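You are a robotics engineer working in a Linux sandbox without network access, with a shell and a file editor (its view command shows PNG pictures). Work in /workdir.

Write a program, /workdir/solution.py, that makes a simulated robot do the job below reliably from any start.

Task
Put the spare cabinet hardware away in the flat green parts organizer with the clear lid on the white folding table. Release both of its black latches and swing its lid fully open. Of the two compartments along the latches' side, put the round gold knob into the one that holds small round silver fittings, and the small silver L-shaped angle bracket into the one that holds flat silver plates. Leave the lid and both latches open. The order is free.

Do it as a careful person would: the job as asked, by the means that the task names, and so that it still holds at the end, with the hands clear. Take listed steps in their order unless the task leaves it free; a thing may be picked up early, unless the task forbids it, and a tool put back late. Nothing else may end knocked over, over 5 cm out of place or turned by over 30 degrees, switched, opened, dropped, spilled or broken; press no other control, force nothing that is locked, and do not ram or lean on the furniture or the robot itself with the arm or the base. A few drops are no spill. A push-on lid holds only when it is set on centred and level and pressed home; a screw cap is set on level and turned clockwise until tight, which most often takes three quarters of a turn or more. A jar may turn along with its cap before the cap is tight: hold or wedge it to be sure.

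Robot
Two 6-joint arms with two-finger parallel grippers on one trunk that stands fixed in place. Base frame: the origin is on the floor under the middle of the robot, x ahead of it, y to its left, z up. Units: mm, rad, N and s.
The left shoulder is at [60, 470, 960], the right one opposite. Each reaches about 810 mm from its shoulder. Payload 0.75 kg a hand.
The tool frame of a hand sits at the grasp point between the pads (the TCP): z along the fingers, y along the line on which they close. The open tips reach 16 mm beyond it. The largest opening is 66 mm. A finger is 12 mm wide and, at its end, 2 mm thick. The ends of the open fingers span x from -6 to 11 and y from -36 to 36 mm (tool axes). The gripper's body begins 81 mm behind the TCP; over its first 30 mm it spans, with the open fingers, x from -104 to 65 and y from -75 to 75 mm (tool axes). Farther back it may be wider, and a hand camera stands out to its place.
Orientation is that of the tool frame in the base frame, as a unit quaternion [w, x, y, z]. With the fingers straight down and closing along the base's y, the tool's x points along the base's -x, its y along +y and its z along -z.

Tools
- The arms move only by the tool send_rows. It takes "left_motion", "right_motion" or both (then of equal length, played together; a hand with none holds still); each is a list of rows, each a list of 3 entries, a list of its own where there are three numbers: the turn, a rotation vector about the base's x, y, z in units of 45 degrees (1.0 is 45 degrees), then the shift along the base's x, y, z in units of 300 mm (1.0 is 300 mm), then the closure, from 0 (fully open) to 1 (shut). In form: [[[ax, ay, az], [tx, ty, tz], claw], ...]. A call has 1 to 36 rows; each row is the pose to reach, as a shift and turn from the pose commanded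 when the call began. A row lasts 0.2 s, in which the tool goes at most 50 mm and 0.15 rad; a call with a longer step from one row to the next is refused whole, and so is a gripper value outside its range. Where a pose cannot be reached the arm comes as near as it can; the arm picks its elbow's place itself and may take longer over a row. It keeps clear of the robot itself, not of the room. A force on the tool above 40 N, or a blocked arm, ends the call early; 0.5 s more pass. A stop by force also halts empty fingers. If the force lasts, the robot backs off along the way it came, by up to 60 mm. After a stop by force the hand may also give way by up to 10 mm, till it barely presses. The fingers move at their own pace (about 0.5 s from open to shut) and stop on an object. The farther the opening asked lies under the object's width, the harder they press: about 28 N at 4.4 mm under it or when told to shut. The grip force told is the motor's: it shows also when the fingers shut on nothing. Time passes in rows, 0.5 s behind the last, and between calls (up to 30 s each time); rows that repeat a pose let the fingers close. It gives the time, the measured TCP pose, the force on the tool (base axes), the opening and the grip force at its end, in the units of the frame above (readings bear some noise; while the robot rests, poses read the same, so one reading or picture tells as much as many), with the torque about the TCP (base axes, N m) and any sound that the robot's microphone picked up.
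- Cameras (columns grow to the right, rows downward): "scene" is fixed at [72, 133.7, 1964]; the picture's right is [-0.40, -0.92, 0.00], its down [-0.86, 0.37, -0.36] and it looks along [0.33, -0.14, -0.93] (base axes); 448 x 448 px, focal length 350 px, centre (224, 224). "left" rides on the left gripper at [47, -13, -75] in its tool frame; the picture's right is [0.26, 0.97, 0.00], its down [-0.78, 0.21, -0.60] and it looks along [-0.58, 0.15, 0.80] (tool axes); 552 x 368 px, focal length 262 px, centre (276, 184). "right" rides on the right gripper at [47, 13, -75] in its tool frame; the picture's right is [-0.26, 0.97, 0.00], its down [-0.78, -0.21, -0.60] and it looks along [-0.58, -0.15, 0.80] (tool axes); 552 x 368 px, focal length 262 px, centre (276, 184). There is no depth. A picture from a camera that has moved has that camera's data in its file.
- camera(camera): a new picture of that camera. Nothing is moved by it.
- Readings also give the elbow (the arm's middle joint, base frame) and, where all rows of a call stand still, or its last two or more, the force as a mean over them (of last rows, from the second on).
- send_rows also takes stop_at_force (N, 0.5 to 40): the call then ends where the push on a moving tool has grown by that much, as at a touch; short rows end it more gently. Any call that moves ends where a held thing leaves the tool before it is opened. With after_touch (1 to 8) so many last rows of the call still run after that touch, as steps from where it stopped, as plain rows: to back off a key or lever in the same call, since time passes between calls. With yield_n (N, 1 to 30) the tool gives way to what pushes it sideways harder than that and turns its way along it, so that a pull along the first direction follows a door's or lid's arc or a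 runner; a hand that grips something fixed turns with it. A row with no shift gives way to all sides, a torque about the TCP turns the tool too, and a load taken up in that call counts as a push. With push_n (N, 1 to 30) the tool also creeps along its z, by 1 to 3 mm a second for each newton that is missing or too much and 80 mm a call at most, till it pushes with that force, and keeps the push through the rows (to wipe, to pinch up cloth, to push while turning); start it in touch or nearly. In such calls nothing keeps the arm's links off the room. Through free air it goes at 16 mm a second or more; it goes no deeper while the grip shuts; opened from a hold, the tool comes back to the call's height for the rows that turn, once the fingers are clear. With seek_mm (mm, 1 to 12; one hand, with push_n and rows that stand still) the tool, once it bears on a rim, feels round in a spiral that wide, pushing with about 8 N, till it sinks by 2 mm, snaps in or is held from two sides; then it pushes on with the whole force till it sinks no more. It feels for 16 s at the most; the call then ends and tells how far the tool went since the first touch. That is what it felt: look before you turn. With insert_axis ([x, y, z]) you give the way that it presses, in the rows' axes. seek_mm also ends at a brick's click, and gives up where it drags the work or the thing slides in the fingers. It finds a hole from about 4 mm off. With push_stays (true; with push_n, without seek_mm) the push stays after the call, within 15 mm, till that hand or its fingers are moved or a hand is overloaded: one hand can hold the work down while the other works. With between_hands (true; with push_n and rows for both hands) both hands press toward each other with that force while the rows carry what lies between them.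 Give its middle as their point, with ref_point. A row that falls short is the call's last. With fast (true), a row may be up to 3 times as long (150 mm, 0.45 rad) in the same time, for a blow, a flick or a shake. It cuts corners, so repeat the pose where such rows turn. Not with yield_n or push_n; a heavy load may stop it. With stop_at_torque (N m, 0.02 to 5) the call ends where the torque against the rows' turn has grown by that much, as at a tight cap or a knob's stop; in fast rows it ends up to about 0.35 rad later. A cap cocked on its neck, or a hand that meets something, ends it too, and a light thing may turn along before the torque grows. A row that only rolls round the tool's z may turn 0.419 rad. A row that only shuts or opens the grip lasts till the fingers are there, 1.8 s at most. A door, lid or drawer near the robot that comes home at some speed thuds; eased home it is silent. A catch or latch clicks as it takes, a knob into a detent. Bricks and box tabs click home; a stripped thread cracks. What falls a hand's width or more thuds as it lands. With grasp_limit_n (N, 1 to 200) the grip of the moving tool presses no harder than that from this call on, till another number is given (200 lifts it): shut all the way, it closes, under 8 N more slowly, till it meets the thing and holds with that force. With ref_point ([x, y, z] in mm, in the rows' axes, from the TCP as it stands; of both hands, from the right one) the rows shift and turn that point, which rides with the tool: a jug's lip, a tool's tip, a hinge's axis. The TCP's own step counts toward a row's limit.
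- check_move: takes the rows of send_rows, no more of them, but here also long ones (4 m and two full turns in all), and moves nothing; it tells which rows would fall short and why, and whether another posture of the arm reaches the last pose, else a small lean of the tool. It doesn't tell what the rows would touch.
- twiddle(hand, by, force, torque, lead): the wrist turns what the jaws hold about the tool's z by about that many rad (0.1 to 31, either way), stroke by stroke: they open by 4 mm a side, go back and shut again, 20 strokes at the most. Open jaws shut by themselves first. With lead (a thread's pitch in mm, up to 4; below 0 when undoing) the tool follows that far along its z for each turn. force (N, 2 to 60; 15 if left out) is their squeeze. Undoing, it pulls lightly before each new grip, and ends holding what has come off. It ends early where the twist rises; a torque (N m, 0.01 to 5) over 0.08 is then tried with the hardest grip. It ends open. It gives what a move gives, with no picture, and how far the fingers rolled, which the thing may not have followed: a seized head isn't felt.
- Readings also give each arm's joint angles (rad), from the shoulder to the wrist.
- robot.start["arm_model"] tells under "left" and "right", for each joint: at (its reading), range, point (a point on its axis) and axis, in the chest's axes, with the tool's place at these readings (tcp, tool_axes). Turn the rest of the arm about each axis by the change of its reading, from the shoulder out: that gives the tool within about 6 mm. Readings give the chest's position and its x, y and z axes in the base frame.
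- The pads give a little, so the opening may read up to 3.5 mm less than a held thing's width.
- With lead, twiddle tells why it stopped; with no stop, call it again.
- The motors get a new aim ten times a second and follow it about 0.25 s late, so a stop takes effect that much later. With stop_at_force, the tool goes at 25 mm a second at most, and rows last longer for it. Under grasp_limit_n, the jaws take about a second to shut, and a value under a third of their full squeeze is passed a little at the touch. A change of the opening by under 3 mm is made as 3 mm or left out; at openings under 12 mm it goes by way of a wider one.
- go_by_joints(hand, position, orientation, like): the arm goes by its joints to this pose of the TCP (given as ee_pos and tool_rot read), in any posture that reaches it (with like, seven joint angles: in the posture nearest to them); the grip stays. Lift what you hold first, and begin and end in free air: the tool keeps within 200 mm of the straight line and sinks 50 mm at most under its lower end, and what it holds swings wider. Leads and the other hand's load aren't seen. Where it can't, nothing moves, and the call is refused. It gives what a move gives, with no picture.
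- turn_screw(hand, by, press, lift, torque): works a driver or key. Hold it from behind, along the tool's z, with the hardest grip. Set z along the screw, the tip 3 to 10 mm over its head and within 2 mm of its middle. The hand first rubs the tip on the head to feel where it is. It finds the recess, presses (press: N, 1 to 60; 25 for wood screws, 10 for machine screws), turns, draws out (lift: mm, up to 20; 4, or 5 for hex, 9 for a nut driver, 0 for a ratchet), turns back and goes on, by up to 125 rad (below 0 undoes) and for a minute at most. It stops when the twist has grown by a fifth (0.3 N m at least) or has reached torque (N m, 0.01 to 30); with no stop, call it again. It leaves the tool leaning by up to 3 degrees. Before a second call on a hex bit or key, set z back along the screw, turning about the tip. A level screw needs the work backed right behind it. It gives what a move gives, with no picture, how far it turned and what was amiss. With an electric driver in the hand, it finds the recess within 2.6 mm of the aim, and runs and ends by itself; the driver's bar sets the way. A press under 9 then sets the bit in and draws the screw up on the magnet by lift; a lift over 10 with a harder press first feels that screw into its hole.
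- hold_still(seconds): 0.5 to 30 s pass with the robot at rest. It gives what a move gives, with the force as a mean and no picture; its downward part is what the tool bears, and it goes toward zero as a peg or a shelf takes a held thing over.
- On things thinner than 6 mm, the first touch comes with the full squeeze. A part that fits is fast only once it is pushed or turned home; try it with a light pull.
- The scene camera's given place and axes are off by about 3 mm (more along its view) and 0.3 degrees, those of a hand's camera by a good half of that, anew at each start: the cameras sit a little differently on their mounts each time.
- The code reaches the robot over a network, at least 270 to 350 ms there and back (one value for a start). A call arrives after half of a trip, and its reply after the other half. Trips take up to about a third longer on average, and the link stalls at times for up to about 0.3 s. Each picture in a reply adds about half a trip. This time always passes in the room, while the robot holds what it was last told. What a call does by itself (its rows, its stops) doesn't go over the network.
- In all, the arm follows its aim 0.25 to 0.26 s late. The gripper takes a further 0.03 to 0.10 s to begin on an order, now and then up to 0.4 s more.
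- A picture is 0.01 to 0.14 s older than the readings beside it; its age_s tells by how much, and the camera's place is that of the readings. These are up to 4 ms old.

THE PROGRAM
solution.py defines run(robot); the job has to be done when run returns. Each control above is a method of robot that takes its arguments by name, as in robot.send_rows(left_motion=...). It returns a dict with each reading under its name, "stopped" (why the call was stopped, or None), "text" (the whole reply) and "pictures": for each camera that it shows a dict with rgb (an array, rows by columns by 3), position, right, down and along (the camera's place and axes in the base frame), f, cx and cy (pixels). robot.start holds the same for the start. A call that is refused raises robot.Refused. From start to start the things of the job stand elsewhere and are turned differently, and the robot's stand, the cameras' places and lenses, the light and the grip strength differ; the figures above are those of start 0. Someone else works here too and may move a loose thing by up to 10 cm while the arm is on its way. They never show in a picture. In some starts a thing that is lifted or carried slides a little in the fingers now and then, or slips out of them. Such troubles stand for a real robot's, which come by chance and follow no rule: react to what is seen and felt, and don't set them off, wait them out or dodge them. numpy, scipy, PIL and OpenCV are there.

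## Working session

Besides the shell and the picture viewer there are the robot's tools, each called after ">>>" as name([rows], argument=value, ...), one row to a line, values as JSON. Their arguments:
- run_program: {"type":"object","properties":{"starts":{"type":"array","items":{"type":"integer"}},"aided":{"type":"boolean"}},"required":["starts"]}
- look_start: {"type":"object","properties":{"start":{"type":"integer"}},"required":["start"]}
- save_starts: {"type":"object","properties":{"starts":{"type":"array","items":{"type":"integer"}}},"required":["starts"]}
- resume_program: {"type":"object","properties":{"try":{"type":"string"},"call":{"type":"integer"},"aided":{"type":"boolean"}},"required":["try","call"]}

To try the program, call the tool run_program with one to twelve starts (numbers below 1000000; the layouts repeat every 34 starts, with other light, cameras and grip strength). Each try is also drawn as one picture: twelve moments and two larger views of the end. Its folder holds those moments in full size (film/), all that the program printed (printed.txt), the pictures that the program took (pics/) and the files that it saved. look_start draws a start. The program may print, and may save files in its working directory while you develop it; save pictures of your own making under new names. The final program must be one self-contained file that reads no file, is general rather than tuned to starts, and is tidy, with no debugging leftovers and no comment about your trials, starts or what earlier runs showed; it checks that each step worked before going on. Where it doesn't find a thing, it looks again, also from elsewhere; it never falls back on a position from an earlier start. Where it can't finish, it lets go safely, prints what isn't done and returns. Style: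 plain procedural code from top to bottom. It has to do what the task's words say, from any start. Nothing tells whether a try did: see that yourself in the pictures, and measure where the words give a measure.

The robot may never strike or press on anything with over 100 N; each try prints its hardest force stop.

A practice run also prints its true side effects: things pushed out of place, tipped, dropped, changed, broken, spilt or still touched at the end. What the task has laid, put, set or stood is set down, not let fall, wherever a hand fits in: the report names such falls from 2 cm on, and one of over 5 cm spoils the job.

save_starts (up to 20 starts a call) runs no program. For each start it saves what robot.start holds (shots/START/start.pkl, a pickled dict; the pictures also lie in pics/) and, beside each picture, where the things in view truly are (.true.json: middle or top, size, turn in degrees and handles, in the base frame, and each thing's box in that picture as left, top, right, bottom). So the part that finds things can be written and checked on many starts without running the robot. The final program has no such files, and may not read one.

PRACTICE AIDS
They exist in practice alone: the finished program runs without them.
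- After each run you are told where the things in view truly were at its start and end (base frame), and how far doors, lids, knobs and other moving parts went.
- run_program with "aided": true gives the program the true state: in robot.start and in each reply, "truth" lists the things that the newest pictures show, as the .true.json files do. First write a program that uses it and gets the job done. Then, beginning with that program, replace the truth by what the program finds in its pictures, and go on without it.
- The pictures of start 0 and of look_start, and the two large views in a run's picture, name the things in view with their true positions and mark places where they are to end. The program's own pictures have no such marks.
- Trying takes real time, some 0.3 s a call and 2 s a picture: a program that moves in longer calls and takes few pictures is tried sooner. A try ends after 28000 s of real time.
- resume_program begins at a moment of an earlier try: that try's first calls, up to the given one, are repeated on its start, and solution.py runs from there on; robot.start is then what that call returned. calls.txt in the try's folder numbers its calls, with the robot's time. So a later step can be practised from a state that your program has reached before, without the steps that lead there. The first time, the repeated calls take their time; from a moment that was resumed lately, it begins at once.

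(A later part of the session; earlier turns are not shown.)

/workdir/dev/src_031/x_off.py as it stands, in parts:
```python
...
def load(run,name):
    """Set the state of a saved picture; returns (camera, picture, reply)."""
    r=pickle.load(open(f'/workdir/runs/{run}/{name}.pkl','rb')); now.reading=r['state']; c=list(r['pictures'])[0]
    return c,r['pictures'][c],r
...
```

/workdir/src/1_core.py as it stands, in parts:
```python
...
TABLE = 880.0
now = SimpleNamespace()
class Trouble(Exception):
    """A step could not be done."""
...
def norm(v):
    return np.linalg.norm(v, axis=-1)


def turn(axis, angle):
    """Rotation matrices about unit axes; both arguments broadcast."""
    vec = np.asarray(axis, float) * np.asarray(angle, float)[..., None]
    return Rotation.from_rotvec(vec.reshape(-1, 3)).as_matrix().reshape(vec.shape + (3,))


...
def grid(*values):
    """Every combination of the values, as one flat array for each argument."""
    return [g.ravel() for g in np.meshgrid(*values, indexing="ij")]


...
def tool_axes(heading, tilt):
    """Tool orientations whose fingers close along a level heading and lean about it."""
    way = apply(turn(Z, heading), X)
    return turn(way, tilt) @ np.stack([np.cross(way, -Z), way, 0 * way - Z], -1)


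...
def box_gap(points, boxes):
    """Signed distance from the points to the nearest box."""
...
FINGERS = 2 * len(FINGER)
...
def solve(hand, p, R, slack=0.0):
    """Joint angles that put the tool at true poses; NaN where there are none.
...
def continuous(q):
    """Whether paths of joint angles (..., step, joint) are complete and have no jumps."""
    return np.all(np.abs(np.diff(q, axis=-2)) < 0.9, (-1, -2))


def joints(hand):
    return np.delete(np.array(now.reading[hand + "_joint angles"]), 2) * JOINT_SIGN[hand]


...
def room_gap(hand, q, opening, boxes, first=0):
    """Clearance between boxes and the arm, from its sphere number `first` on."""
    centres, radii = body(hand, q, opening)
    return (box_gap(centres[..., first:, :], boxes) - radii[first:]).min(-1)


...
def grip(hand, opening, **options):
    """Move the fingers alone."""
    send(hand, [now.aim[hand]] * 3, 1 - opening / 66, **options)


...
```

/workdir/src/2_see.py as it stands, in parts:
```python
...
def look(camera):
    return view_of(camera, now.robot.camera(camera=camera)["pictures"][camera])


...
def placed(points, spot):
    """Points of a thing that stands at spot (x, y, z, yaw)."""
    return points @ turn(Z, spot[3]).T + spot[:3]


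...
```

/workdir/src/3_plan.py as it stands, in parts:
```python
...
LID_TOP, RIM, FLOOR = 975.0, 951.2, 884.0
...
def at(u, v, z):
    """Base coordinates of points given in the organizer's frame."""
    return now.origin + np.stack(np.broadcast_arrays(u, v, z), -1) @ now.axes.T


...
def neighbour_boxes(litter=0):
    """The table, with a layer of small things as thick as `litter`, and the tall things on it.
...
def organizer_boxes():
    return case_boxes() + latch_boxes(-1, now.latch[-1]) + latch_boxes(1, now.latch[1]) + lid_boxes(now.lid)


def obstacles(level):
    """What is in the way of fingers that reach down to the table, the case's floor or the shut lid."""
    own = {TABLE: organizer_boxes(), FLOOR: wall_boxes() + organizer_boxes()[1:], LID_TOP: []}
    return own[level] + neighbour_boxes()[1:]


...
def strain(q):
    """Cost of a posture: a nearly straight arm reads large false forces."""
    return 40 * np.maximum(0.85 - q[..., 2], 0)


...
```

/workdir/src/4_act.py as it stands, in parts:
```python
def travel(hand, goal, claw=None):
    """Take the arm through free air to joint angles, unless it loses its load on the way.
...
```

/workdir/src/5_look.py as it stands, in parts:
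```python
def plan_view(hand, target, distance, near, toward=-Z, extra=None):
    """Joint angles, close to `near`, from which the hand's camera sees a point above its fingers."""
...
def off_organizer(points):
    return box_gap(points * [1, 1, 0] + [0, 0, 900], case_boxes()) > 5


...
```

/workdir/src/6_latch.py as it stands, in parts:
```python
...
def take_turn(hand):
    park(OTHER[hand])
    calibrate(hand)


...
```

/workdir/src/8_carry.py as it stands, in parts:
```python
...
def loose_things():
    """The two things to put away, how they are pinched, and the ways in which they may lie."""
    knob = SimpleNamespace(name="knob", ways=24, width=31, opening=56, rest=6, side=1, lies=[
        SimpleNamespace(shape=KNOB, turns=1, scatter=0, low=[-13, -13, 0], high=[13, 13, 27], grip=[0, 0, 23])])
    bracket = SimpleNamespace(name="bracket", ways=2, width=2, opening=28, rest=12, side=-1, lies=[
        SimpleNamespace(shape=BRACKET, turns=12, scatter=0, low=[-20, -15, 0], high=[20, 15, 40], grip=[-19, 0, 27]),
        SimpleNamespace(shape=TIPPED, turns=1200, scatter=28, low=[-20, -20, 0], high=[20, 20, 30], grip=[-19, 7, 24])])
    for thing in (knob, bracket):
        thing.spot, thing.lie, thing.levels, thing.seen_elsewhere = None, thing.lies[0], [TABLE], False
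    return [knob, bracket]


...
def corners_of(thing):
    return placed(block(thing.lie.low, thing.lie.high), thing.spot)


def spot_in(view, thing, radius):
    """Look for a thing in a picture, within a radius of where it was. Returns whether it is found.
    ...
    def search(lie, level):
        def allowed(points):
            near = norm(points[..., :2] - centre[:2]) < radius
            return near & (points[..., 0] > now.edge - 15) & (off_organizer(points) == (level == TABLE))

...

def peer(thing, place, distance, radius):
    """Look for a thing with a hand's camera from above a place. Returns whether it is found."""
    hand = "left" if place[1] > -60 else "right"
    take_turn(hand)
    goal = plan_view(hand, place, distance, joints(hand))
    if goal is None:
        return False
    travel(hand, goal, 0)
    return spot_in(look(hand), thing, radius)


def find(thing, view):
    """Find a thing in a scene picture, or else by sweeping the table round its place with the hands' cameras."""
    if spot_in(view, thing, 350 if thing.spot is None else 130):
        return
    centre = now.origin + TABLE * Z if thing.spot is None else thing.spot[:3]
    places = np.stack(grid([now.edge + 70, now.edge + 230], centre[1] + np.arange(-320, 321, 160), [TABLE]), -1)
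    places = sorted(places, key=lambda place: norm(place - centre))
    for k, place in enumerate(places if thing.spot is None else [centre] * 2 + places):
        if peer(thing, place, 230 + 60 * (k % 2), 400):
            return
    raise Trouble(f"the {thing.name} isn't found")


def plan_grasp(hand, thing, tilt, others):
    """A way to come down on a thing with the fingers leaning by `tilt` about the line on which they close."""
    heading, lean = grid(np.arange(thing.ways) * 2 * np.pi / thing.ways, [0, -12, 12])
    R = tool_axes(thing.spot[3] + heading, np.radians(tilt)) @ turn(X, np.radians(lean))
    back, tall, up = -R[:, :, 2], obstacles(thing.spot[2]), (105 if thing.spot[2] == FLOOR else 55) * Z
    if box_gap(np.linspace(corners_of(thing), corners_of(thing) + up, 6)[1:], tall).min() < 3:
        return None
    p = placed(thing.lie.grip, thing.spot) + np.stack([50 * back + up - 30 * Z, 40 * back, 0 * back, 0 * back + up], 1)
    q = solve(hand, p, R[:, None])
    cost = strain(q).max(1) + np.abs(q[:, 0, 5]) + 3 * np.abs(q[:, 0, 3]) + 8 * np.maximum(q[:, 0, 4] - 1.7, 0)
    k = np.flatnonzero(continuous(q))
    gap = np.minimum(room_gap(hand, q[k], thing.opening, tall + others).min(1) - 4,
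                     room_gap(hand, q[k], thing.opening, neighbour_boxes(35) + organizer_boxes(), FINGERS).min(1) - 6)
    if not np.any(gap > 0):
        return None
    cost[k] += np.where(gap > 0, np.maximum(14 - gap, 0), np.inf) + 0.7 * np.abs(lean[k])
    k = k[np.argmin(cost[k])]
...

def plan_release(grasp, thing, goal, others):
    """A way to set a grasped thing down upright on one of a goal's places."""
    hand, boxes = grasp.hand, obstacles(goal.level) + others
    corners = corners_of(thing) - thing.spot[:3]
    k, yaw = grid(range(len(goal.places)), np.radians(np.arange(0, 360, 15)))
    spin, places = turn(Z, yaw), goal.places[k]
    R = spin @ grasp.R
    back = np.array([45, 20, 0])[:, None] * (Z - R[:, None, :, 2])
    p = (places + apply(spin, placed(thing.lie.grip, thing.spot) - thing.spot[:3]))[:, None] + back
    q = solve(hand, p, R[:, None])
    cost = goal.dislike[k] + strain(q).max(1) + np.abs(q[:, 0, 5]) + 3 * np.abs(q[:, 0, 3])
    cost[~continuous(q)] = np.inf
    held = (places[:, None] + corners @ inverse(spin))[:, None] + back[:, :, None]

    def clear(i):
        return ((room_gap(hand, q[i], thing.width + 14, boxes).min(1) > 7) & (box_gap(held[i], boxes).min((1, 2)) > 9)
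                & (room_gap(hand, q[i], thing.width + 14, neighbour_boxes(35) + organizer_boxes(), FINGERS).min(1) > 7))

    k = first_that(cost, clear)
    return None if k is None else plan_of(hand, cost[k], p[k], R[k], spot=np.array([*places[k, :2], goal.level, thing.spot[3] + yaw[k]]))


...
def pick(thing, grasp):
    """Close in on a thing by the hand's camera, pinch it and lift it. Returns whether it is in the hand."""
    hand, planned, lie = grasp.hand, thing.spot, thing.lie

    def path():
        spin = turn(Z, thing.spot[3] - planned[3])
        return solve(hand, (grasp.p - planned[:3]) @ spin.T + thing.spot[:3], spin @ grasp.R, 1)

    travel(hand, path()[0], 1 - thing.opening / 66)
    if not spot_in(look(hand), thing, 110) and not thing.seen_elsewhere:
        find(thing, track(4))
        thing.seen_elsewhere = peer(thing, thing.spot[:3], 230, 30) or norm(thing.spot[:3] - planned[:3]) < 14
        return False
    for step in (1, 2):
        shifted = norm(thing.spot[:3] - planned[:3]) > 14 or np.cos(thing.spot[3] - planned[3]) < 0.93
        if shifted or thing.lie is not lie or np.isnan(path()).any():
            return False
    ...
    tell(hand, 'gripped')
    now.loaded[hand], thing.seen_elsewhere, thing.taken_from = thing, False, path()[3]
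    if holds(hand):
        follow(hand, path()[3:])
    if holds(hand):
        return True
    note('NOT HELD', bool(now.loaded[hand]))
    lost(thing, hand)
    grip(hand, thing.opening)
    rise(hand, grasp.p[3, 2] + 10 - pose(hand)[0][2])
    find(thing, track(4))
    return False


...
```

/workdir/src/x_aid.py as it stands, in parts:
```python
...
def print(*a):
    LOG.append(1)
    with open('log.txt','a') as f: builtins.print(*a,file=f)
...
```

```bash
cd /workdir; cat src/6_latch.py src/7_lid.py src/x_aid.py
```

```text
# ---------------------------------------------------------------- the latches

def calibrate(hand):
    """Learn a hand's error from a wide view of the organizer, once."""
    for distance in (300, 240, 360):
        if now.calibrated[hand]:
            return
        goal = plan_view(hand, at(110, 0, LID_TOP), distance, joints(hand))
        if goal is not None:
            travel(hand, goal, 0)
            sight(hand, 1)
    if not now.calibrated[hand]:
        raise Trouble(f"the {hand} hand's camera doesn't find the organizer")


def behind_lip(side, way, R):
    """Tool position with the fingertips on the lid, just behind a latch's hook."""
    return on_tip(at(LATCH_LIP, side * LATCH_V, LID_TOP) - 15 * way / (way @ now.axes[:, 0])[..., None], R)


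def plan_spread(hand, side):
    """A tool attitude whose fingers open along the latch's way, the outer one a little off the lid."""
    heading, tilt, sense = grid(np.arange(-12, 13, 4), np.arange(-40, 41, 5), [0, 1])
    way = apply(turn(Z, np.radians(heading)), now.axes[:, 0])
    R = np.stack([np.cross(way, -Z), way, 0 * way - Z], -1) @ turn(Z, np.pi * sense)
    R = turn(np.cross(way, Z), np.radians(7)) @ turn(way, np.radians(tilt)) @ R
    p, gaze = behind_lip(side, way, R), apply(R, mount(hand)[1][:, 2])
    q = solve(hand, np.stack([p + 60 * Z, p - 15 * Z, p + 62 * way - 20 * Z, p + 40 * way + 60 * Z], 1), R[:, None])
    cost = 0.012 * tilt ** 2 + 0.06 * heading ** 2 + strain(q).max(1) + np.abs(q[:, 0, 5] - joints(hand)[5])
    cost += 60 * np.maximum(gaze[:, 2] + 0.75, 0) + 4 * (1 + side * gaze @ now.axes[:, 1])
    cost[~continuous(q)] = np.inf
    boxes = neighbour_boxes() + ([] if lid_is_shut() else lid_boxes(now.lid))
    k = first_that(cost, lambda i: room_gap(hand, q[i], 50, boxes).min(1) > 14)
    return None if k is None else SimpleNamespace(cost=cost[k], hand=hand, R=R[k], way=way[k])


def over_latch(plan, side, out):
    """Sight the organizer from above a latch and `out` mm outside it. Returns the view, or None."""
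    goal = solve(plan.hand, behind_lip(side, plan.way, plan.R) + 60 * Z + out * plan.way, plan.R, 1)
    if np.isnan(goal).any():
        return None
    travel(plan.hand, goal, 0)
    angles = (0, 35, 60) if out else (now.latch[side],)
    return sight(plan.hand, 8, [organizer_model({**now.latch, side: angle}) for angle in angles])


def see_latch(plan, side, expected):
    """Measure how far a latch is open."""
    for out in (40, 25, 10):
        view = over_latch(plan, side, out)
        angle = None if view is None else latch_angle(view, side, expected)
        if angle is not None:
            now.latch[side] = angle
            dump_latch(view, side, plan.hand)
            note('latch', side, angle)
            return
        track(12)
    raise Trouble("a latch can't be seen")


def lean_of(plan):
    return np.degrees(pose(plan.hand)[1][2, 1] * np.sign(plan.way @ plan.R[:, 1]))


def spread(plan, side, lean, force):
    """Bear on the lid with one finger and push the latch off with the other by opening the hand.

    Returns False if the force's limit has ended it.
    """
    hand, axis = plan.hand, np.cross(plan.way, Z)
    reach(hand, behind_lip(side, plan.way, plan.R) + 5 * Z, plan.R, claw=1 - 13 / 66, exact=True)
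    tell(hand, 'set %.1f' % lean_of(plan))
    done = nudge(hand, rows=7, **pressing(force))
    tell(hand, 'pressed %.1f' % lean_of(plan))
    for _ in range(3):
        if done and abs(lean - lean_of(plan)) > 0.6:
            done = nudge(hand, spin=np.radians(np.clip(2 * (lean - lean_of(plan)), -4, 5)) * axis, rows=3, **pressing(force))
            tell(hand, 'lean %.1f' % lean_of(plan))
    for opening, shift in ((26, 5), (37, 7), (48, 8)):
        if done:
            spin = np.radians(np.clip(lean - 0.06 * (opening - 26) - lean_of(plan), -2, 2)) * axis
            done = nudge(hand, shift * plan.way, spin, 3, 1 - opening / 66, **pressing(force))
            tell(hand, 'open %.1f' % lean_of(plan))
    spy(hand)
    for _ in range(4):
        if done and width(hand) < 44:
            done = nudge(hand, np.cross(0.12 * axis, 15 * (plan.way + Z)), 0.12 * axis, 3, **pressing(force))
            tell(hand, 'lever %.1f' % lean_of(plan))
    # The outer fingertip may be caught under the hook: shutting the hand toward it sets it free.
    nudge(hand, (width(hand) / 2 - 2) * plan.way + 4 * Z, rows=6, claw=1)
    tell(hand, 'shut %.1f' % lean_of(plan))
    rise(hand, 60)
    return done


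def flatten(plan, side):
    """Push a latch that stands partly open on to its stop, with the shut fingertips behind its hook."""
    hand, first = plan.hand, 166 if lid_is_shut() else 132 + 0.7 * now.latch[side]
    path = on_tip(at([first, first, 181, 192, 182], side * LATCH_V, [990, 967, 959, 943, 966]), plan.R)
    reach(hand, path[0], plan.R, claw=1, exact=True)
    path = solve(hand, path, plan.R, 1)
    if follow(hand, path[1:-1]):
        settle(hand, path[-2], 2.5)
        tell(hand, 'flat')
        follow(hand, path[-1:])
    spy(hand)
    rise(hand, 50)


def take_turn(hand):
    park(OTHER[hand])
    calibrate(hand)


def open_latch(side):
    """Push a latch off the lid and on to its stop, until it is seen to be open."""
    leans, force, pushes = [6.5, 7.5, 5.5, 8, 6.5, 5, 7], 13, 0
    for _ in range(12):
        plan = best_of(plan_spread(hand, side) for hand in HANDS)
        if plan is None:
            make_room()
            continue
        note('spread', side, plan.hand, plan.cost, tilt_of(plan.R))
        take_turn(plan.hand)
        if over_latch(plan, side, 0) is None:
            track(12)
            continue
        if now.latch[side] > 10 or not lid_is_shut():
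            flatten(plan, side)
            see_latch(plan, side, 60)
            pushes += 1
        elif leans:
            force = np.clip(force + (3 if spread(plan, side, leans.pop(0), force) else -3), 8, 19).item()
            see_latch(plan, side, 45)
        if pushes and now.latch[side] >= 60 - 8 * pushes:
            return
    raise Trouble("a latch doesn't open")


# ---------------------------------------------------------------- the lid

TAB_PINCH, FULLY_OPEN, OPEN_ENOUGH = np.array([166.0, 0, 961]), 105, 98


def on_lid(points, angles):
    """Where points (..., 3) of the shut lid are at each of the angles, as (..., angle, 3)."""
    return np.stack([origin + points @ axes.T for origin, axes in map(lid_frame, angles)], -2)


def lid_angle(view, angles):
    """The angle at which a picture shows the lid's tab; None if it shows it at none of them."""
    values, shifts = [], now.axes[:, 1] * np.arange(-8, 8.1, 2)[:, None, None]
    for angle in angles:
        marks = outline(view, [(TAB, lid_boxes(angle)[1])])
        values.append(support(view, marks, marks.points + shifts, 0.8).max() if len(marks.kind) > 25 else 0)
    k = np.argmax(values - 0.005 * np.abs(angles - now.lid))
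    note('lid angle', angles[k], values[k], angles[np.argmax(values)], max(values))
    return angles[k] if values[k] > 0.55 else None


def see_lid(doubt):
    """Measure the lid's angle, from above or else with a hand's camera."""
    angles = np.arange(max(now.lid - doubt, 0), min(now.lid + doubt, FULLY_OPEN + 3), 0.5)
    angle = lid_angle(track(10), angles)
    target = on_lid(TAB_PINCH, [now.lid])[0]
    hand = min(HANDS, key=lambda hand: (not now.calibrated[hand], norm(target - SHOULDER[hand])))
    for distance in (280, 380, 200):
        if angle is None:
            goal = plan_view(hand, target, distance, joints(hand), unit(target - SHOULDER[hand] - 400 * Z))
            if goal is not None:
                travel(hand, goal, 0)
                angle = lid_angle(look(hand), angles)
    return angle


def plan_lift(hand):
    """A way to pinch the lid's tab across its width, which nearly fills the open hand, and raise it.

    The hand comes down rolled: one finger passes the tab's end wide and moves up to it, then the other one follows.
    """
    tilt, lead, sense, steps = grid(np.arange(10, 65, 6), [-1, 1], [-1, 1], [0, 1, 2])
    out, across = now.axes[:, 0], now.axes[:, 1]
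    level = tool_axes(np.arctan2(sense * across[1], sense * across[0]), np.radians(sense * tilt))
    aside, back = lead[:, None] * across, -level[:, :, 2]
    rolled = turn(np.cross(back, aside), np.radians(15)) @ level
    R = np.stack([rolled] * 4 + [level] * 8, 1)
    angles = np.linspace(0, [20, 28, 36], 6).T
    tab = np.array([on_lid(TAB_PINCH, row) for row in angles])[steps]
    wide, high = np.array([[7, 7, 7, -2, -2], [60, 14, -7, -7, -9]])[:, :, None]
    finger = tab[:, :1] + (30 + wide) * aside[:, None] + high * back[:, None] + 1.5 * out
    way_in = finger - 33 * (lead * sense)[:, None, None] * R[:, :5, :, 1] - apply(R[:, :5], TIP)
    p = tab - 10 * back[:, None] - apply(level, TIP)[:, None]
    p = np.concatenate([way_in, p, p[:, -1:] + 18 * back[:, None] + 22 * unit(tab[:, -1:] - at(*LID_HINGE))], 1)
    q = solve(hand, p, R)
    cost = 0.008 * (tilt - 24) ** 2 + strain(q).max(1) + 4 * (2 - steps) + np.abs(q[:, 0, 5] - joints(hand)[5])
    cost += 20 * np.maximum(apply(rolled, mount(hand)[1][:, 2])[:, 2] + 0.5, 0)
    k = np.flatnonzero(continuous(q))
    gap = np.minimum(room_gap(hand, q[k], 66, neighbour_boxes(45), FINGERS).min(1) - 8,
                     room_gap(hand, q[k, :6], 66, case_boxes() + lid_boxes(0), FINGERS).min(1) - 6)
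    if not np.any(gap > 0):
        return None
    cost[k] += np.where(gap > 0, np.maximum(12 - gap, 0), np.inf)
    k = k[np.argmin(cost[k])]
    return plan_of(hand, cost[k], p[k], R[k], last=angles[steps[k], -1], tilt=tilt[k], roll=lead[k])


def lift(plan):
    """Pinch the tab, raise it and let it go."""
    hand = plan.hand
    travel(hand, path_of(plan)[0], 0)
    if sight(hand, 6) is None:
        return
    follow(hand, path_of(plan)[1:2])
    sight(hand, 2)
    path, held = path_of(plan), True
    for q in path[1:6]:
        if held:
            follow(hand, q[None])
            settle(hand, q, 2.5)
            p, R = true_pose(hand, q)
            held = (p - pose(hand)[0]) @ R[:, 2] < 6
            tell(hand, 'to tab')
    spy(hand)
    if held:
        grip(hand, 0, grasp_limit_n=16)
        held = 44 < width(hand) < 62
        tell(hand, 'pinch')
    if held:
        follow(hand, path[6:-1])
        tell(hand, 'raised')
        now.lid = plan.last if width(hand) > 30 else now.lid
    grip(hand, 66, grasp_limit_n=200)
    if held:
        follow(hand, path[-1:])
    else:
        reach(hand, pose(hand)[0] - 50 * pose(hand)[1][:, 2])
    spy(hand)


def plan_swing(hand, last=FULLY_OPEN):
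    """A way to push the partly open lid on to an angle, from inside with the shut fingertips."""
    angles = np.linspace(min(now.lid, 80) - 9, last, 9)
    R = attitudes(105, 15, 6)
    k, u, v, share = grid(range(len(R)), [70, 120], [-85, 0, 85], [0, 0.5, 1])
    keep = tilt_of(R)[k] > 40
    k, u, v, share = k[keep], u[keep], v[keep], share[keep]
    R = turn(-now.axes[:, 1], np.radians(share[:, None] * (angles - last))) @ R[k, None]
    into = (R[..., 2] * np.array([lid_frame(angle)[1][:, 2] for angle in angles])).sum(-1)
    keep = into.min(1) > -0.05
    R, u, v = R[keep], u[keep], v[keep]
    tips = on_lid(np.stack([u, v, 0 * u + 950], -1), angles)
    tips = np.concatenate([tips[:, :1] - 60 * R[:, :1, :, 2], tips], 1)
    R = np.concatenate([R[:, :1], R], 1)
    p = tips - apply(R, TIP)
    q = solve(hand, p, R)
    cost = 0.2 * (120 - u) + 0.05 * np.abs(v) + strain(q).max(1) + 3 * norm(np.diff(q, axis=1)).sum(1)
    cost += 4 * norm(q[:, 0] - PARKED[hand]) + 0.1 * np.maximum(150 - (tips - 215 * R[..., 2])[..., 0].min(1), 0)
    cost[~continuous(q)] = np.inf

    def clear(i):
        gap = room_gap(hand, q[i], 0, neighbour_boxes(45) + organizer_boxes()[:-2]).min(1) - 20
        gap = np.minimum(gap, room_gap(hand, q[i, :2], 0, lid_boxes(now.lid)).min(1) - 20)
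        for step, angle in enumerate(angles):
            gap = np.minimum(gap, room_gap(hand, q[i, step + 1], 0, lid_boxes(angle), FINGERS) - 10)
        return gap > 0

    k = first_that(cost, clear, most=1200)
    return None if k is None else plan_of(hand, cost[k], p[k], R[k], last=last, u=u[k], v=v[k])


def swing(plan):
    """Push the lid over, and come back the same way."""
    hand, path = plan.hand, path_of(plan)
    travel(hand, path[0], 1)
    if follow(hand, path[1:]):
        settle(hand, path[-1], 4)
    p, R = pose(hand)
    tip = (p + R @ TIP - at(*LID_HINGE)) @ now.axes
    now.lid = np.clip(np.degrees(np.arctan2(tip[2], tip[0])), now.lid, FULLY_OPEN)
    tell(hand, 'swung %.1f' % np.degrees(np.arctan2(tip[2], tip[0])))
    spy('scene')
    anchor(hand)
    follow(hand, path[np.nanargmin(norm(path - joints(hand)))::-1])


def open_lid():
    """Raise the lid by its tab and push it over, until it is seen to be fully open."""
    last, swings = FULLY_OPEN - 0.5, 0
    for _ in range(9):
        shut = lid_is_shut()
        plan = best_of(plan_lift(hand) if shut else plan_swing(hand, last) for hand in HANDS)
        if plan is None:
            make_room()
            continue
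        note('lift' if shut else 'swing', plan.hand, plan.cost, *[(k, getattr(plan, k)) for k in ('tilt', 'roll', 'last', 'u', 'v') if hasattr(plan, k)])
        take_turn(plan.hand)
        if shut:
            lift(plan)
        else:
            swing(plan)
            swings += 1
        angle = see_lid(45)
        now.lid = min(now.lid if angle is None else angle, FULLY_OPEN)
        if now.lid >= max(FULLY_OPEN - 1 - 2 * swings, OPEN_ENOUGH):
            return
        if lid_is_shut():
            make_room()
        elif not shut:
            last = min(last + min(FULLY_OPEN - now.lid, 4), FULLY_OPEN + 5)
    raise Trouble("the lid doesn't open")

# ======== dev helpers
import pickle, time
from PIL import Image
np.set_printoptions(precision=1, suppress=True, linewidth=170)
def truth(r,name):
    t=r.get('truth') or []
    if isinstance(t,dict): t=t['things']
    for x in t:
        if x['name']==name: return x
def parts(r):
    return [(x['name'][10:],x.get('now')) if 'now' in x else (x['centre'][:2],x['yaw']) for x in r['truth'] if x['name'].startswith('organizer ') or x['name']=='parts organizer']
def true_org(r):
    l=truth(r,'organizer lid'); a=np.array(l['axis']); u=unit([-a[1],a[0],0])
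    o=np.array(l['pivot'])+161*u; o[2]=0
    return o,np.column_stack([u,np.cross(Z,u),Z])
def snap(c,name):
    r=dict(now.robot.camera(camera=c))
    r['state']={k:v for k,v in now.reading.items() if k not in('pictures','text','truth')}
    pickle.dump(r,open(name+'.pkl','wb')); Image.fromarray(r['pictures'][c]['rgb']).save(name+'.png')
    return r
import builtins
LOG=[]
def print(*a):
    LOG.append(1)
    with open('log.txt','a') as f: builtins.print(*a,file=f)
def say(*a): print(*a); builtins.print(*a)
def begin(robot):
    now.robot, now.reading = robot, robot.start
    now.offset={h:np.zeros(3) for h in HANDS}; now.bias={h:np.zeros(6) for h in HANDS}
    now.aim={h:joints(h) for h in HANDS}; now.claw={h:0. for h in HANDS}; now.adrift={h:False for h in HANDS}; now.edge=260; now.loaded={h:False for h in HANDS}; now.calibrated={h:False for h in HANDS}; now.latch={-1:0.,1:0.}; now.lid=0.; now.cup=now.driver=None
def tell(h,tag=''):
    p,R=pose(h); t=now.reading['text']
    print(tag,h,'t',now.reading['t'],'tip',now.axes.T@(p+R@TIP-now.origin),'F',now.reading[h+'_force'],'w',width(h),now.reading['stopped'] or '', '' if t.startswith('t:') else t.split('t: ')[0], [l for l in t.split('\n') if 'sound' in l] or '')
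def note(*a): print('   ',*[('%.2f'%x if isinstance(x,(float,np.floating)) else np.round(np.array(x,float),2).tolist() if isinstance(x,list) else x) for x in a])
def spy(c='left'):
    if 'truth' not in now.robot.start: return
    r=now.robot.camera(camera=c); out=[]
    for x in r['truth']:
        if x['name'].startswith('organizer ') and 'now' in x: out.append('%s %.0f'%(x['name'][10:],x['now']))
    if truth(r,'organizer lid'):
        o,A=true_org(r); out+=['moved',(o-now.true0[0])@now.true0[1][:,:2],'%.1f'%np.degrees(rotvec(A@now.true0[1].T)[2])]
    print('      TRUE',*out)
def start_up(robot):
    begin(robot)
    if 'truth' in robot.start: now.true0=true_org(robot.start)
    V={c:view_of(c,p) for c,p in robot.start['pictures'].items()}
    find_organizer(V['scene']); survey(V['scene'],V['left'])

def dump_latch(view,side,hand):
    if 'truth' not in now.robot.start: return
    r=now.robot.camera(camera=hand); x=truth(r,'organizer %s latch'%('right' if side>0 else 'left'))
    if x: pickle.dump(dict(view={k:(v.astype('float16') if getattr(v,'size',0)>99 else v) for k,v in vars(view).items()},origin=now.origin,axes=now.axes,side=side,angle=x['now'],latch=dict(now.latch)),open('latch%03d.pkl'%len(LOG),'wb'))

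def dump(name,**more):
    pack=lambda v:SimpleNamespace(**{k:(x.astype('float16') if getattr(x,'size',0)>999 else x) for k,x in vars(v).items()})
    st={k:v for k,v in vars(now).items() if k not in('robot','table_views','reading','last_pic')}
    st['reading']={k:v for k,v in now.reading.items() if k not in('pictures','truth')}
    st['table_views']={h:[pack(v) for v in vs] for h,vs in now.table_views.items()}
    pickle.dump(dict(state=st,**{k:pack(v) if hasattr(v,'light') else v for k,v in more.items()}),open('%s%03d.pkl'%(name,len(LOG)),'wb'))

def dump_spot(view,thing,radius):
    if 'truth' not in now.robot.start or thing.name!='bracket': return
    x=truth(now.last_pic,'angle bracket')
    pickle.dump(dict(view={k:(v.astype('float16') if getattr(v,'size',0)>999 else v) for k,v in vars(view).items()},origin=now.origin,axes=now.axes,edge=now.edge,spot=thing.spot,levels=thing.levels,radius=radius,true=x),open('spot%03d.pkl'%len(LOG),'wb'))

def dev_trace():
    import traceback; print(traceback.format_exc()[-700:])
```

```bash
cd /workdir; grep -n "drop\|found\|spot knob\|carry\|Setback\|stopped\|Not done" runs/041_start25/log.txt | cut -c1-190 | tail -42; ls runs/041_start25 runs/041_start25/pics | head -30; ls runs/041_start25/pics | wc -l
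```

```text
130:    carry knob right 29.31 16 [ 326.2 -170.3  884.     2.6]
131:    spot knob [400.   52.  880.   -0.3] 470.16 
132:    spot knob [400.9  53.4 880.    0.2] 497.33 
137:drop knob (array([-18.6, -19.8, 898. ]), 75)
138:    spot knob [430.3 -88.  884.   -0.1] 17.13 
139:    spot knob [544.   90.9 880.    0.1] -121.22 
140:    spot knob [660.  -42.3 880.   -0.2] 295.76 
141: found [-259.9  -69.4  880. ]
150:Setback: no hand can bring the knob to its compartment.
163:    spot knob [654.3  25.1 880.    0.1] -307.09 
164:    spot knob [639.1 110.3 880.   -0.1] -297.40 
165:travel stopped left t 368.2 tip [-213.4 -157.6  974.2] F [-28.9, 16.4, -5.2] w 65.6 stopped in row 3 (left hand): the force on the tool passed its limit at 40 N (the readings are from af
166:travel stopped left t 371.6 tip [-209.6 -158.7  968.6] F [-26.3, 15.5, -4.6] w 65.6 stopped in row 3 (left hand): the force on the tool passed its limit at 40 N (the readings are from af
167:travel stopped left t 375.1 tip [-208.4 -157.5  961.6] F [-28.1, 16.2, -3.9] w 65.6 stopped in row 3 (left hand): the force on the tool passed its limit at 40 N (the readings are from af
168:Setback: the left arm is stopped on its way.
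183:    raise Trouble(f"the {hand} arm is stopped on its way")
184:<run_path>.Trouble: the left arm is stopped on its way
187:    spot knob [656.   22.9 880.   -0.3] -305.51 
188:    spot knob [639.4 110.3 880.   -0.1] -310.77 
189:    spot knob [ 664.2 -146.7  880.    -0.2] -258.26 
190:    spot knob [642.3  93.1 880.    0.1] -363.28 
191:    spot knob [ 200. -720.  880.    0.] -1000000.00 
192:    spot knob [596.  76. 880.   1.] 0.00 
193:    spot knob [ 200. -720.  880.    0.] -1000000.00 
194:    spot knob [625.6 -42.7 880.   -0.8] -107.59 
195:    spot knob [ 200. -720.  880.    0.] -1000000.00 
196:Setback: the knob isn't found.
205:    raise Trouble(f"the {thing.name} isn't found")
206:<run_path>.Trouble: the knob isn't found
209:    spot knob [657.4  22.9 880.    0.6] -244.24 
210:    spot knob [639.4 108.6 880.   -0.1] -377.01 
211:    spot knob [645.1 104.6 880.   -0.3] -333.32 
212:    spot knob [637.7  97.7 880.    0.1] -409.43 
213:    spot knob [ 200. -720.  880.    0.] -1000000.00 
214:    spot knob [524.  131.4 880.   -0.8] 0.00 
215:    spot knob [ 200. -720.  880.    0.] -1000000.00 
216:    spot knob [626.5 -50.7 880.   -0.2] -1.55 
217:    spot knob [ 200. -720.  880.    0.] -1000000.00 
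218:Setback: the knob isn't found.
227:    raise Trouble(f"the {thing.name} isn't found")
228:<run_path>.Trouble: the knob isn't found
232:Not done: the knob isn't put away.
runs/041_start25:
calls.txt
film
film.png
latch024.pkl
latch031.pkl
latch044.pkl
latch051.pkl
log.txt
pics
printed.txt
solution.py
spot008.pkl
spot055.pkl
spot073.pkl
spot100.pkl
spot103.pkl
spot104.pkl
spot111.pkl
spot112.pkl
spot113.pkl
spot116.pkl
spot117.pkl
spot118.pkl
spot119.pkl
spot125.pkl
spot126.pkl
spot128.pkl
start.pkl

152
```

```bash
cd /workdir; ls runs/041_start25/pics | tail -56 | grep png | tr '\n' ' '; grep -n "camera" runs/041_start25/calls.txt | tail -28 | cut -c1-90
```

```text
196_scene.png 198_right.png 202_right.png 212_scene.png 214_right.png 217_left.png 226_scene.png 228_left.png 247_scene.png 249_left.png 251_left.png 254_left.png 258_right.png 261_left.png 265_right.png 268_left.png 271_right.png 278_scene.png 280_left.png 282_left.png 285_left.png 289_right.png 292_left.png 295_right.png 299_left.png 302_right.png 308_scene.png 309_scene.png 165:165 278.1 s camera
167:167 284.9 s camera
171:171 288.6 s camera
180:180 303.9 s camera
182:182 310.4 s camera
185:185 320.0 s camera
192:192 360.3 s camera
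194:194 366.6 s camera
212:212 391.3 s camera
214:214 397.4 s camera
216:216 399.6 s camera
219:219 409.0 s camera
222:222 419.2 s camera
225:225 429.3 s camera
228:228 440.7 s camera
231:231 452.6 s camera
234:234 461.3 s camera
240:240 472.5 s camera
242:242 478.5 s camera
244:244 480.6 s camera
247:247 490.1 s camera
250:250 500.3 s camera
253:253 510.3 s camera
256:256 521.9 s camera
259:259 534.1 s camera
262:262 542.9 s camera
268:268 554.2 s camera
269:269 555.1 s camera
```

```bash
cd /workdir; ls runs/041_start25/pics | grep png | tail -36 | head -10; python -c "
from PIL import Image
import glob
f=sorted(glob.glob('runs/041_start25/pics/*.png'))[-32:]
n=[x for x in f if any(k in x for k in ('212_','214_','217_','228_','249_','251_'))]
im=Image.new('RGB',(1656,820))
for i,x in enumerate(n): im.paste(Image.open(x),(552*(i%3),450*(i//3)))
im.save('/tmp/a.png'); print(n)"
```

```text
154_left.png
166_scene.png
168_left.png
171_left.png
173_left.png
182_left.png
193_left.png
194_left.png
196_scene.png
198_right.png
['runs/041_start25/pics/212_scene.png', 'runs/041_start25/pics/214_right.png', 'runs/041_start25/pics/217_left.png', 'runs/041_start25/pics/228_left.png', 'runs/041_start25/pics/249_left.png', 'runs/041_start25/pics/251_left.png']
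```

View /tmp/a.png

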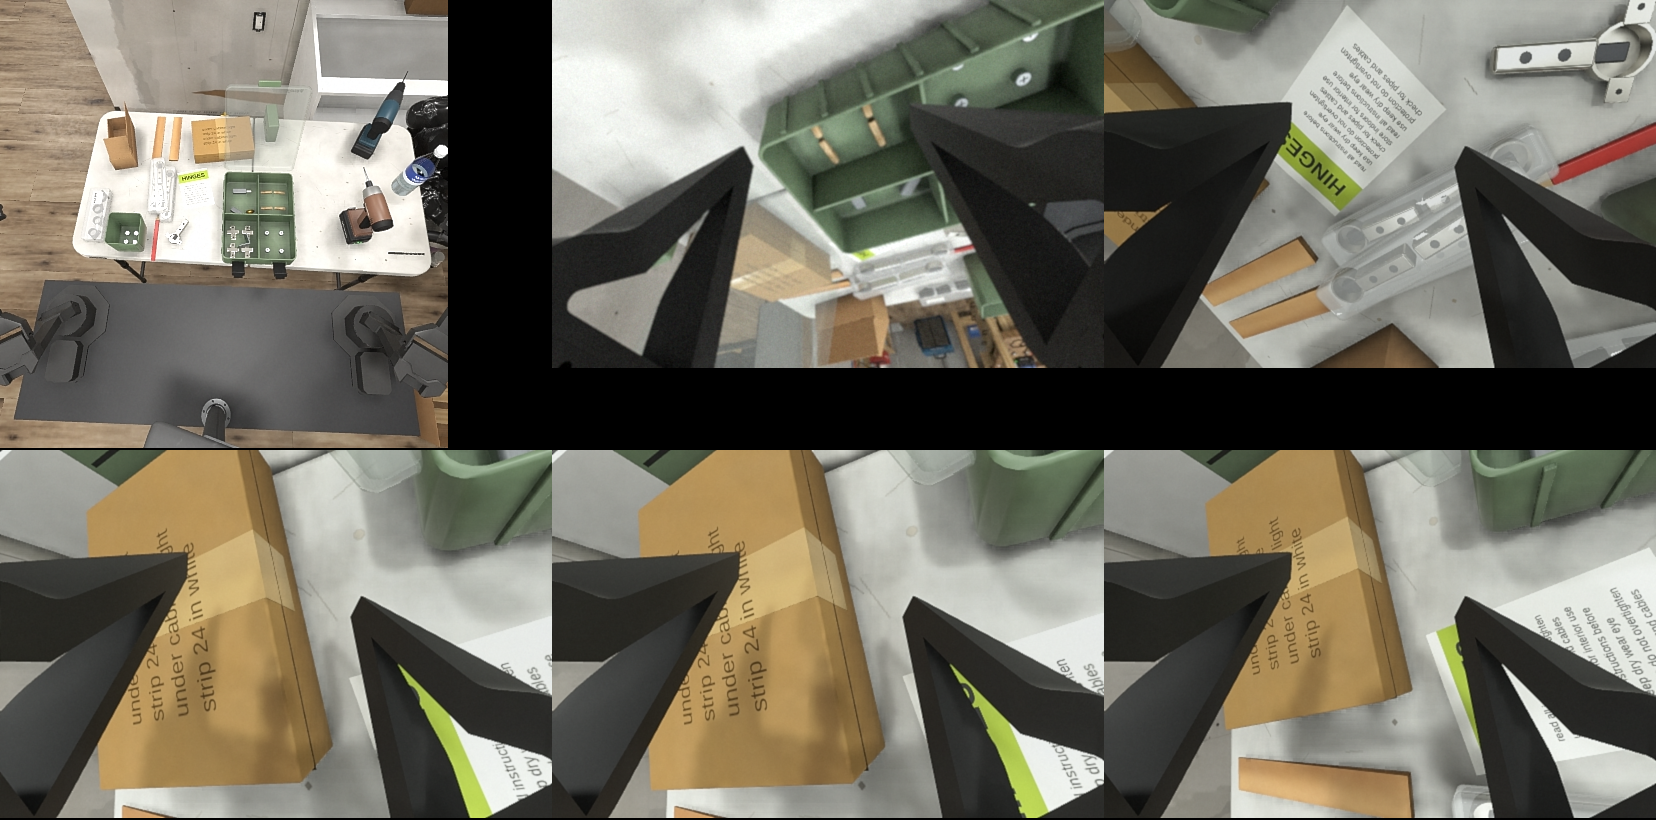

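```bash
cd /workdir; cat dev/all.py; cat dev/p16.py | head -30; python - <<'E'
import json,glob,numpy as np
r=[]
for i in range(34):
    t=json.load(open(f'shots/{i}/pics/000_scene.true.json')) if glob.glob(f'shots/{i}/pics/000_scene.true.json') else json.load(open(glob.glob(f'shots/{i}/pics/*scene*.true.json')[0]))
    t=t['things'] if isinstance(t,dict) else t
    d={x['name']:x for x in t}
    g=lambda n:d[n]['centre'][:2] if n in d else [np.nan]*2
    cup=[k for k in d if 'cup' in k]
    r.append(g('brass cabinet knob')+g('angle bracket')+g('parts organizer'))
r=np.array(r); print(np.nanmin(r,0),np.nanmax(r,0)); print(list(d))
E
```

```text
import glob,time
exec(''.join(open(f).read() for f in sorted(glob.glob('/workdir/src/[0-9]*.py'))+['/workdir/src/x_aid.py','/workdir/src/x_off.py']))
exec(open('/workdir/dev/all.py').read())
import sys
def note(*a): pass
K=float(sys.argv[1])
def compartment(thing):
    u, v, drop = grid([-24, 0, 24], [-14, 0, 14], [0, 10, 24])
    return SimpleNamespace(places=at(74.5 + u, 57 * thing.side + v, FLOOR + thing.rest + drop), level=FLOOR,
                           dislike=0.2 * np.hypot(u, v) + 0.05 * drop ** 2 +K*(drop>20)+ 0.03 * np.abs(u * v))
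for i in [4,7,8,11,13,22,24,26,28,3,2,16,27,30,31,32]:
    r=layout(i); now.things=true_things(r); now.home=now.origin,now.axes
    out=[]
    for stage in (0,1):
        if stage: now.latch={-1:60,1:60}
        now.origin,now.axes=best_pose(working_costs)
        s,y=offset_to(*now.home); out.append('%s %.0f'%(np.round(-s@now.home[1])[:2],-y))
    now.lid=105
    for t in now.things:
        best=(np.inf,)
        for h in HANDS:
            for tilt in range(-48,49,8):
                p=plan_release(SimpleNamespace(hand=h,R=tool_axes(t.spot[3],np.radians(tilt))),t,compartment(t),[])
                if p: best=min(best,(round(p.cost+0.012*tilt**2),h[0],round(p.p[-1,2]-FLOOR-t.rest-t.grip[2])))
        out.append(str(best))
    print(i,*out,flush=True)
[291. -11. 264.   3.  nan  nan] [546. 429. 509. 369.  nan  nan]
['organizer left latch', 'organizer right latch', 'organizer lid', 'brass cabinet knob', "organizer's front right compartment", 'angle bracket', "organizer's front left compartment", 'impact driver', 'impact driver chuck', 'green parts cup', 'impact driver battery', 'lid', 'plinth clip pack', 'cam fitting', 'twist drill bit']<stdin>:10: RuntimeWarning: All-NaN slice encountered
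```

```bash
cd /workdir; cat src/x_off.py | head -60; python - <<'E'
import re
p='/workdir/src/8_carry.py'; s=open(p).read()
old=s[s.index('def peer('):s.index('def plan_release(')]
new='''def peer(thing, place, distance, radius):
    """Look for a thing with a hand's camera from above a place. Returns whether it is found."""
    hand = "left" if place[1] > -60 else "right"
    take_turn(hand)
    goal = plan_view(hand, place, distance, joints(hand), between=place[2] == FLOOR)
    if goal is None:
        return False
    travel(hand, goal, 0)
    return spot_in(look(hand), thing, radius)


def find(thing, view):
    """Find a thing in a scene picture, or else by sweeping round its place with the hands' cameras."""
    if spot_in(view, thing, 350 if thing.spot is None else 130):
        return
    centre = now.origin + TABLE * Z if thing.spot is None else thing.spot[:3]
    places = np.stack(grid([now.edge + 70, now.edge + 220], centre[1] + np.arange(-320, 321, 160), [TABLE]), -1)
    if thing.spot is not None:
        places = np.vstack([centre, centre, places])
    places = places[off_organizer(places) | (places[:, 2] > TABLE)]
    if FLOOR in thing.levels:
        places = np.vstack([places, at(*grid([-75, 75], [-57, 57], [FLOOR]))])
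    for k, place in enumerate(sorted(places, key=lambda place: norm(place - centre))):
        if peer(thing, place, 260 + 50 * (k % 2), 400):
            return
    raise Trouble(f"the {thing.name} isn't found")


def plan_grasp(hand, thing, tilt, others):
    """A way to come down on a thing with the fingers leaning by `tilt` about the line on which they close.

    Between the case's walls, the hand opens less, leans farther and passes closer.
    """
    inside = thing.spot[2] == FLOOR
    leans, opening, spare = (np.arange(-30, 31, 10), thing.width + 11, -2) if inside else ([0, -12, 12], thing.width + 25, 4)
    heading, lean = grid(np.arange(thing.ways) * 2 * np.pi / thing.ways, leans)
    R = tool_axes(thing.spot[3] + heading, np.radians(tilt)) @ turn(X, np.radians(lean))
    back, tall, up = -R[:, :, 2], obstacles(thing.spot[2]), (105 if inside else 55) * Z
    if not inside and box_gap(np.linspace(corners_of(thing), corners_of(thing) + up, 6)[1:], tall).min() < 3:
        return None
    p = placed(thing.lie.grip, thing.spot) + np.stack([50 * back + up - 30 * Z, 40 * back, 0 * back, 0 * back + up], 1)
    q = solve(hand, p, R[:, None])
    cost = strain(q).max(1) + np.abs(q[:, 0, 5]) + 3 * np.abs(q[:, 0, 3]) + 8 * np.maximum(q[:, 0, 4] - 1.7, 0)
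    k = np.flatnonzero(continuous(q))
    gap = np.minimum(room_gap(hand, q[k], opening, tall + others).min(1) - spare,
                     room_gap(hand, q[k], opening, neighbour_boxes(35) + organizer_boxes(), FINGERS).min(1) - 6)
    if not np.any(gap > 0):
        return None
    cost[k] += np.where(gap > 0, np.maximum(14 - gap, 0), np.inf) + 0.7 * np.abs(lean[k])
    k = k[np.argmin(cost[k])]
    return SimpleNamespace(cost=cost[k], hand=hand, p=p[k], R=R[k], opening=opening)


'''
s=s.replace(old,new)
s=s.replace("width=31, opening=56, ","width=31, ").replace("width=2, opening=28, ","width=2, ")
s=s.replace("travel(hand, path()[0], 1 - thing.opening / 66)","travel(hand, path()[0], 1 - grasp.opening / 66)")
s=s.replace("grip(hand, thing.opening)","grip(hand, grasp.opening)")
s=s.replace("return near & (points[..., 0] > now.edge - 15) & (off_organizer(points) == (level == TABLE))",
 "return near & (np.abs(points[..., 0] - now.edge - 180) < 195) & (off_organizer(points) == (level == TABLE))")
open(p,'w').write(s)
p='/workdir/src/4_act.py'; s=open(p).read()
print(s[:10])
E
grep -n "def plan_view" -A4 src/*.py | head; grep -n "\.opening" src/*.py
```

```text
import json
print=builtins.print
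def layout(i):
    class Rb: start=pickle.load(open(f'/workdir/shots/{i}/start.pkl','rb'))
    begin(Rb)
    r={'truth':json.load(open(f'/workdir/shots/{i}/pics/000_scene.true.json'))['things']}
    now.origin,now.axes=true_org(r); now.latch={-1:0.,1:0.}; now.lid=0
    d=truth(r,'impact driver')
    now.driver=None
    if d: now.driver=np.array(d['centre'][:2]+[TABLE,np.radians(d['yaw'])])
    else: now.driver=np.array({4:[430,-200],6:[380,-150],12:[380,-50],18:[430,-100]}.get(i%34,[0,0])+[TABLE,.1745])
    r0={'truth':json.load(open(f'/workdir/shots/{i%34}/pics/000_scene.true.json'))['things']}
    if not d and truth(r0,'impact driver'): d=truth(r0,'impact driver'); now.driver=np.array(d['centre'][:2]+[TABLE,np.radians(d['yaw'])])
    now.cup=np.array(truth(r0,'green parts cup')['centre'][:2]+[TABLE,0.]); now.edge=now.cup[0]-76
    return r

def load(run,name):
    """Set the state of a saved picture; returns (camera, picture, reply)."""
    r=pickle.load(open(f'/workdir/runs/{run}/{name}.pkl','rb')); now.reading=r['state']; c=list(r['pictures'])[0]
    return c,r['pictures'][c],r
def draw(view,marks,pts=None,s=2,extra=None):
    im=rgb_of(view); im=cv2.resize(im,None,fx=s,fy=s,interpolation=cv2.INTER_CUBIC)
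    px=project(view,marks.points if pts is None else pts)
    for p,k in zip(px,marks.kind): cv2.circle(im,tuple(np.round(((p+.5)*s-.5)*8).astype(int).tolist()),7,[(255,0,0),(255,0,255),(0,0,255),(255,255,0),(255,0,0)][k],-1,shift=3)
    if extra: cv2.putText(im,extra,(5,20),0,0.6,(255,255,0),2)
    return im
def sheet(ims,cols,out='/workdir/dev/m.png',scale=1):
    h=max(i.shape[0] for i in ims); w=max(i.shape[1] for i in ims); W=np.zeros((h*((len(ims)+cols-1)//cols),w*cols,3),'uint8')
    for k,i in enumerate(ims): W[k//cols*h:k//cols*h+i.shape[0],k%cols*w:k%cols*w+i.shape[1]]=i
    Image.fromarray(cv2.resize(W,None,fx=scale,fy=scale,interpolation=cv2.INTER_AREA)).save(out)

def rgb_of(view):
    g=view.light+view.green*2/3; m=view.light-view.green/3
    return np.clip(np.exp(np.stack([m+view.warm/2,g,m-view.warm/2],-1))*230-20,0,255).astype('uint8')
def wrap(a): return (a+180)%360-180
def true_things(r):
    k,b=loose_things()
    for t,n in((k,'brass cabinet knob'),(b,'angle bracket')):
        x=truth(r,n); t.spot=np.array(x['centre'][:2]+[TABLE,np.radians(x['yaw'])])
    k.side,b.side=1,-1
    return [k,b]
def load_pic(run,name,width_=66):
    """State from a run's own picture (hand camera): joints by IK of the pose as read."""
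    hand=name.split('_')[1]; j=json.load(open(f'/workdir/runs/{run}/pics/{name}.json'))
    j=j.get('camera',j) if isinstance(j.get('camera'),dict) else j
    pic={k:np.array(j[k]) if isinstance(j[k],list) else j[k] for k in j}; pic['rgb']=np.array(Image.open(f'/workdir/runs/{run}/pics/{name}.png').convert('RGB'))
    return hand,pic

def undump(f):
    import os
    d=pickle.load(open(f,'rb')); un=lambda v:SimpleNamespace(**{k:(x.astype('float32') if getattr(x,'size',0)>999 else x) for k,x in vars(v).items()})
    class Rb: start=pickle.load(open(os.path.dirname(f)+'/start.pkl','rb'))
    vars(now).update(d['state']); now.robot=Rb; now.table_views={h:[un(v) for v in vs] for h,vs in now.table_views.items()}
    return {k:un(v) if hasattr(v,'light') else v for k,v in d.items()}
def dump(*a,**k): pass
def dump_spot(*a): pass


def trav
src/5_look.py:3:def plan_view(hand, target, distance, near, toward=-Z, extra=None):
src/5_look.py-4-    """Joint angles, close to `near`, from which the hand's camera sees a point above its fingers."""
src/5_look.py-5-    place, axes = mount(hand)
src/5_look.py-6-    ray = axes @ unit([0, -0.36, 1])
src/5_look.py-7-    R = attitudes(80, 10, 18)
src/8_carry.py:178:    travel(hand, path()[0], 1 - grasp.opening / 66)
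src/8_carry.py:203:    grip(hand, grasp.opening)
```

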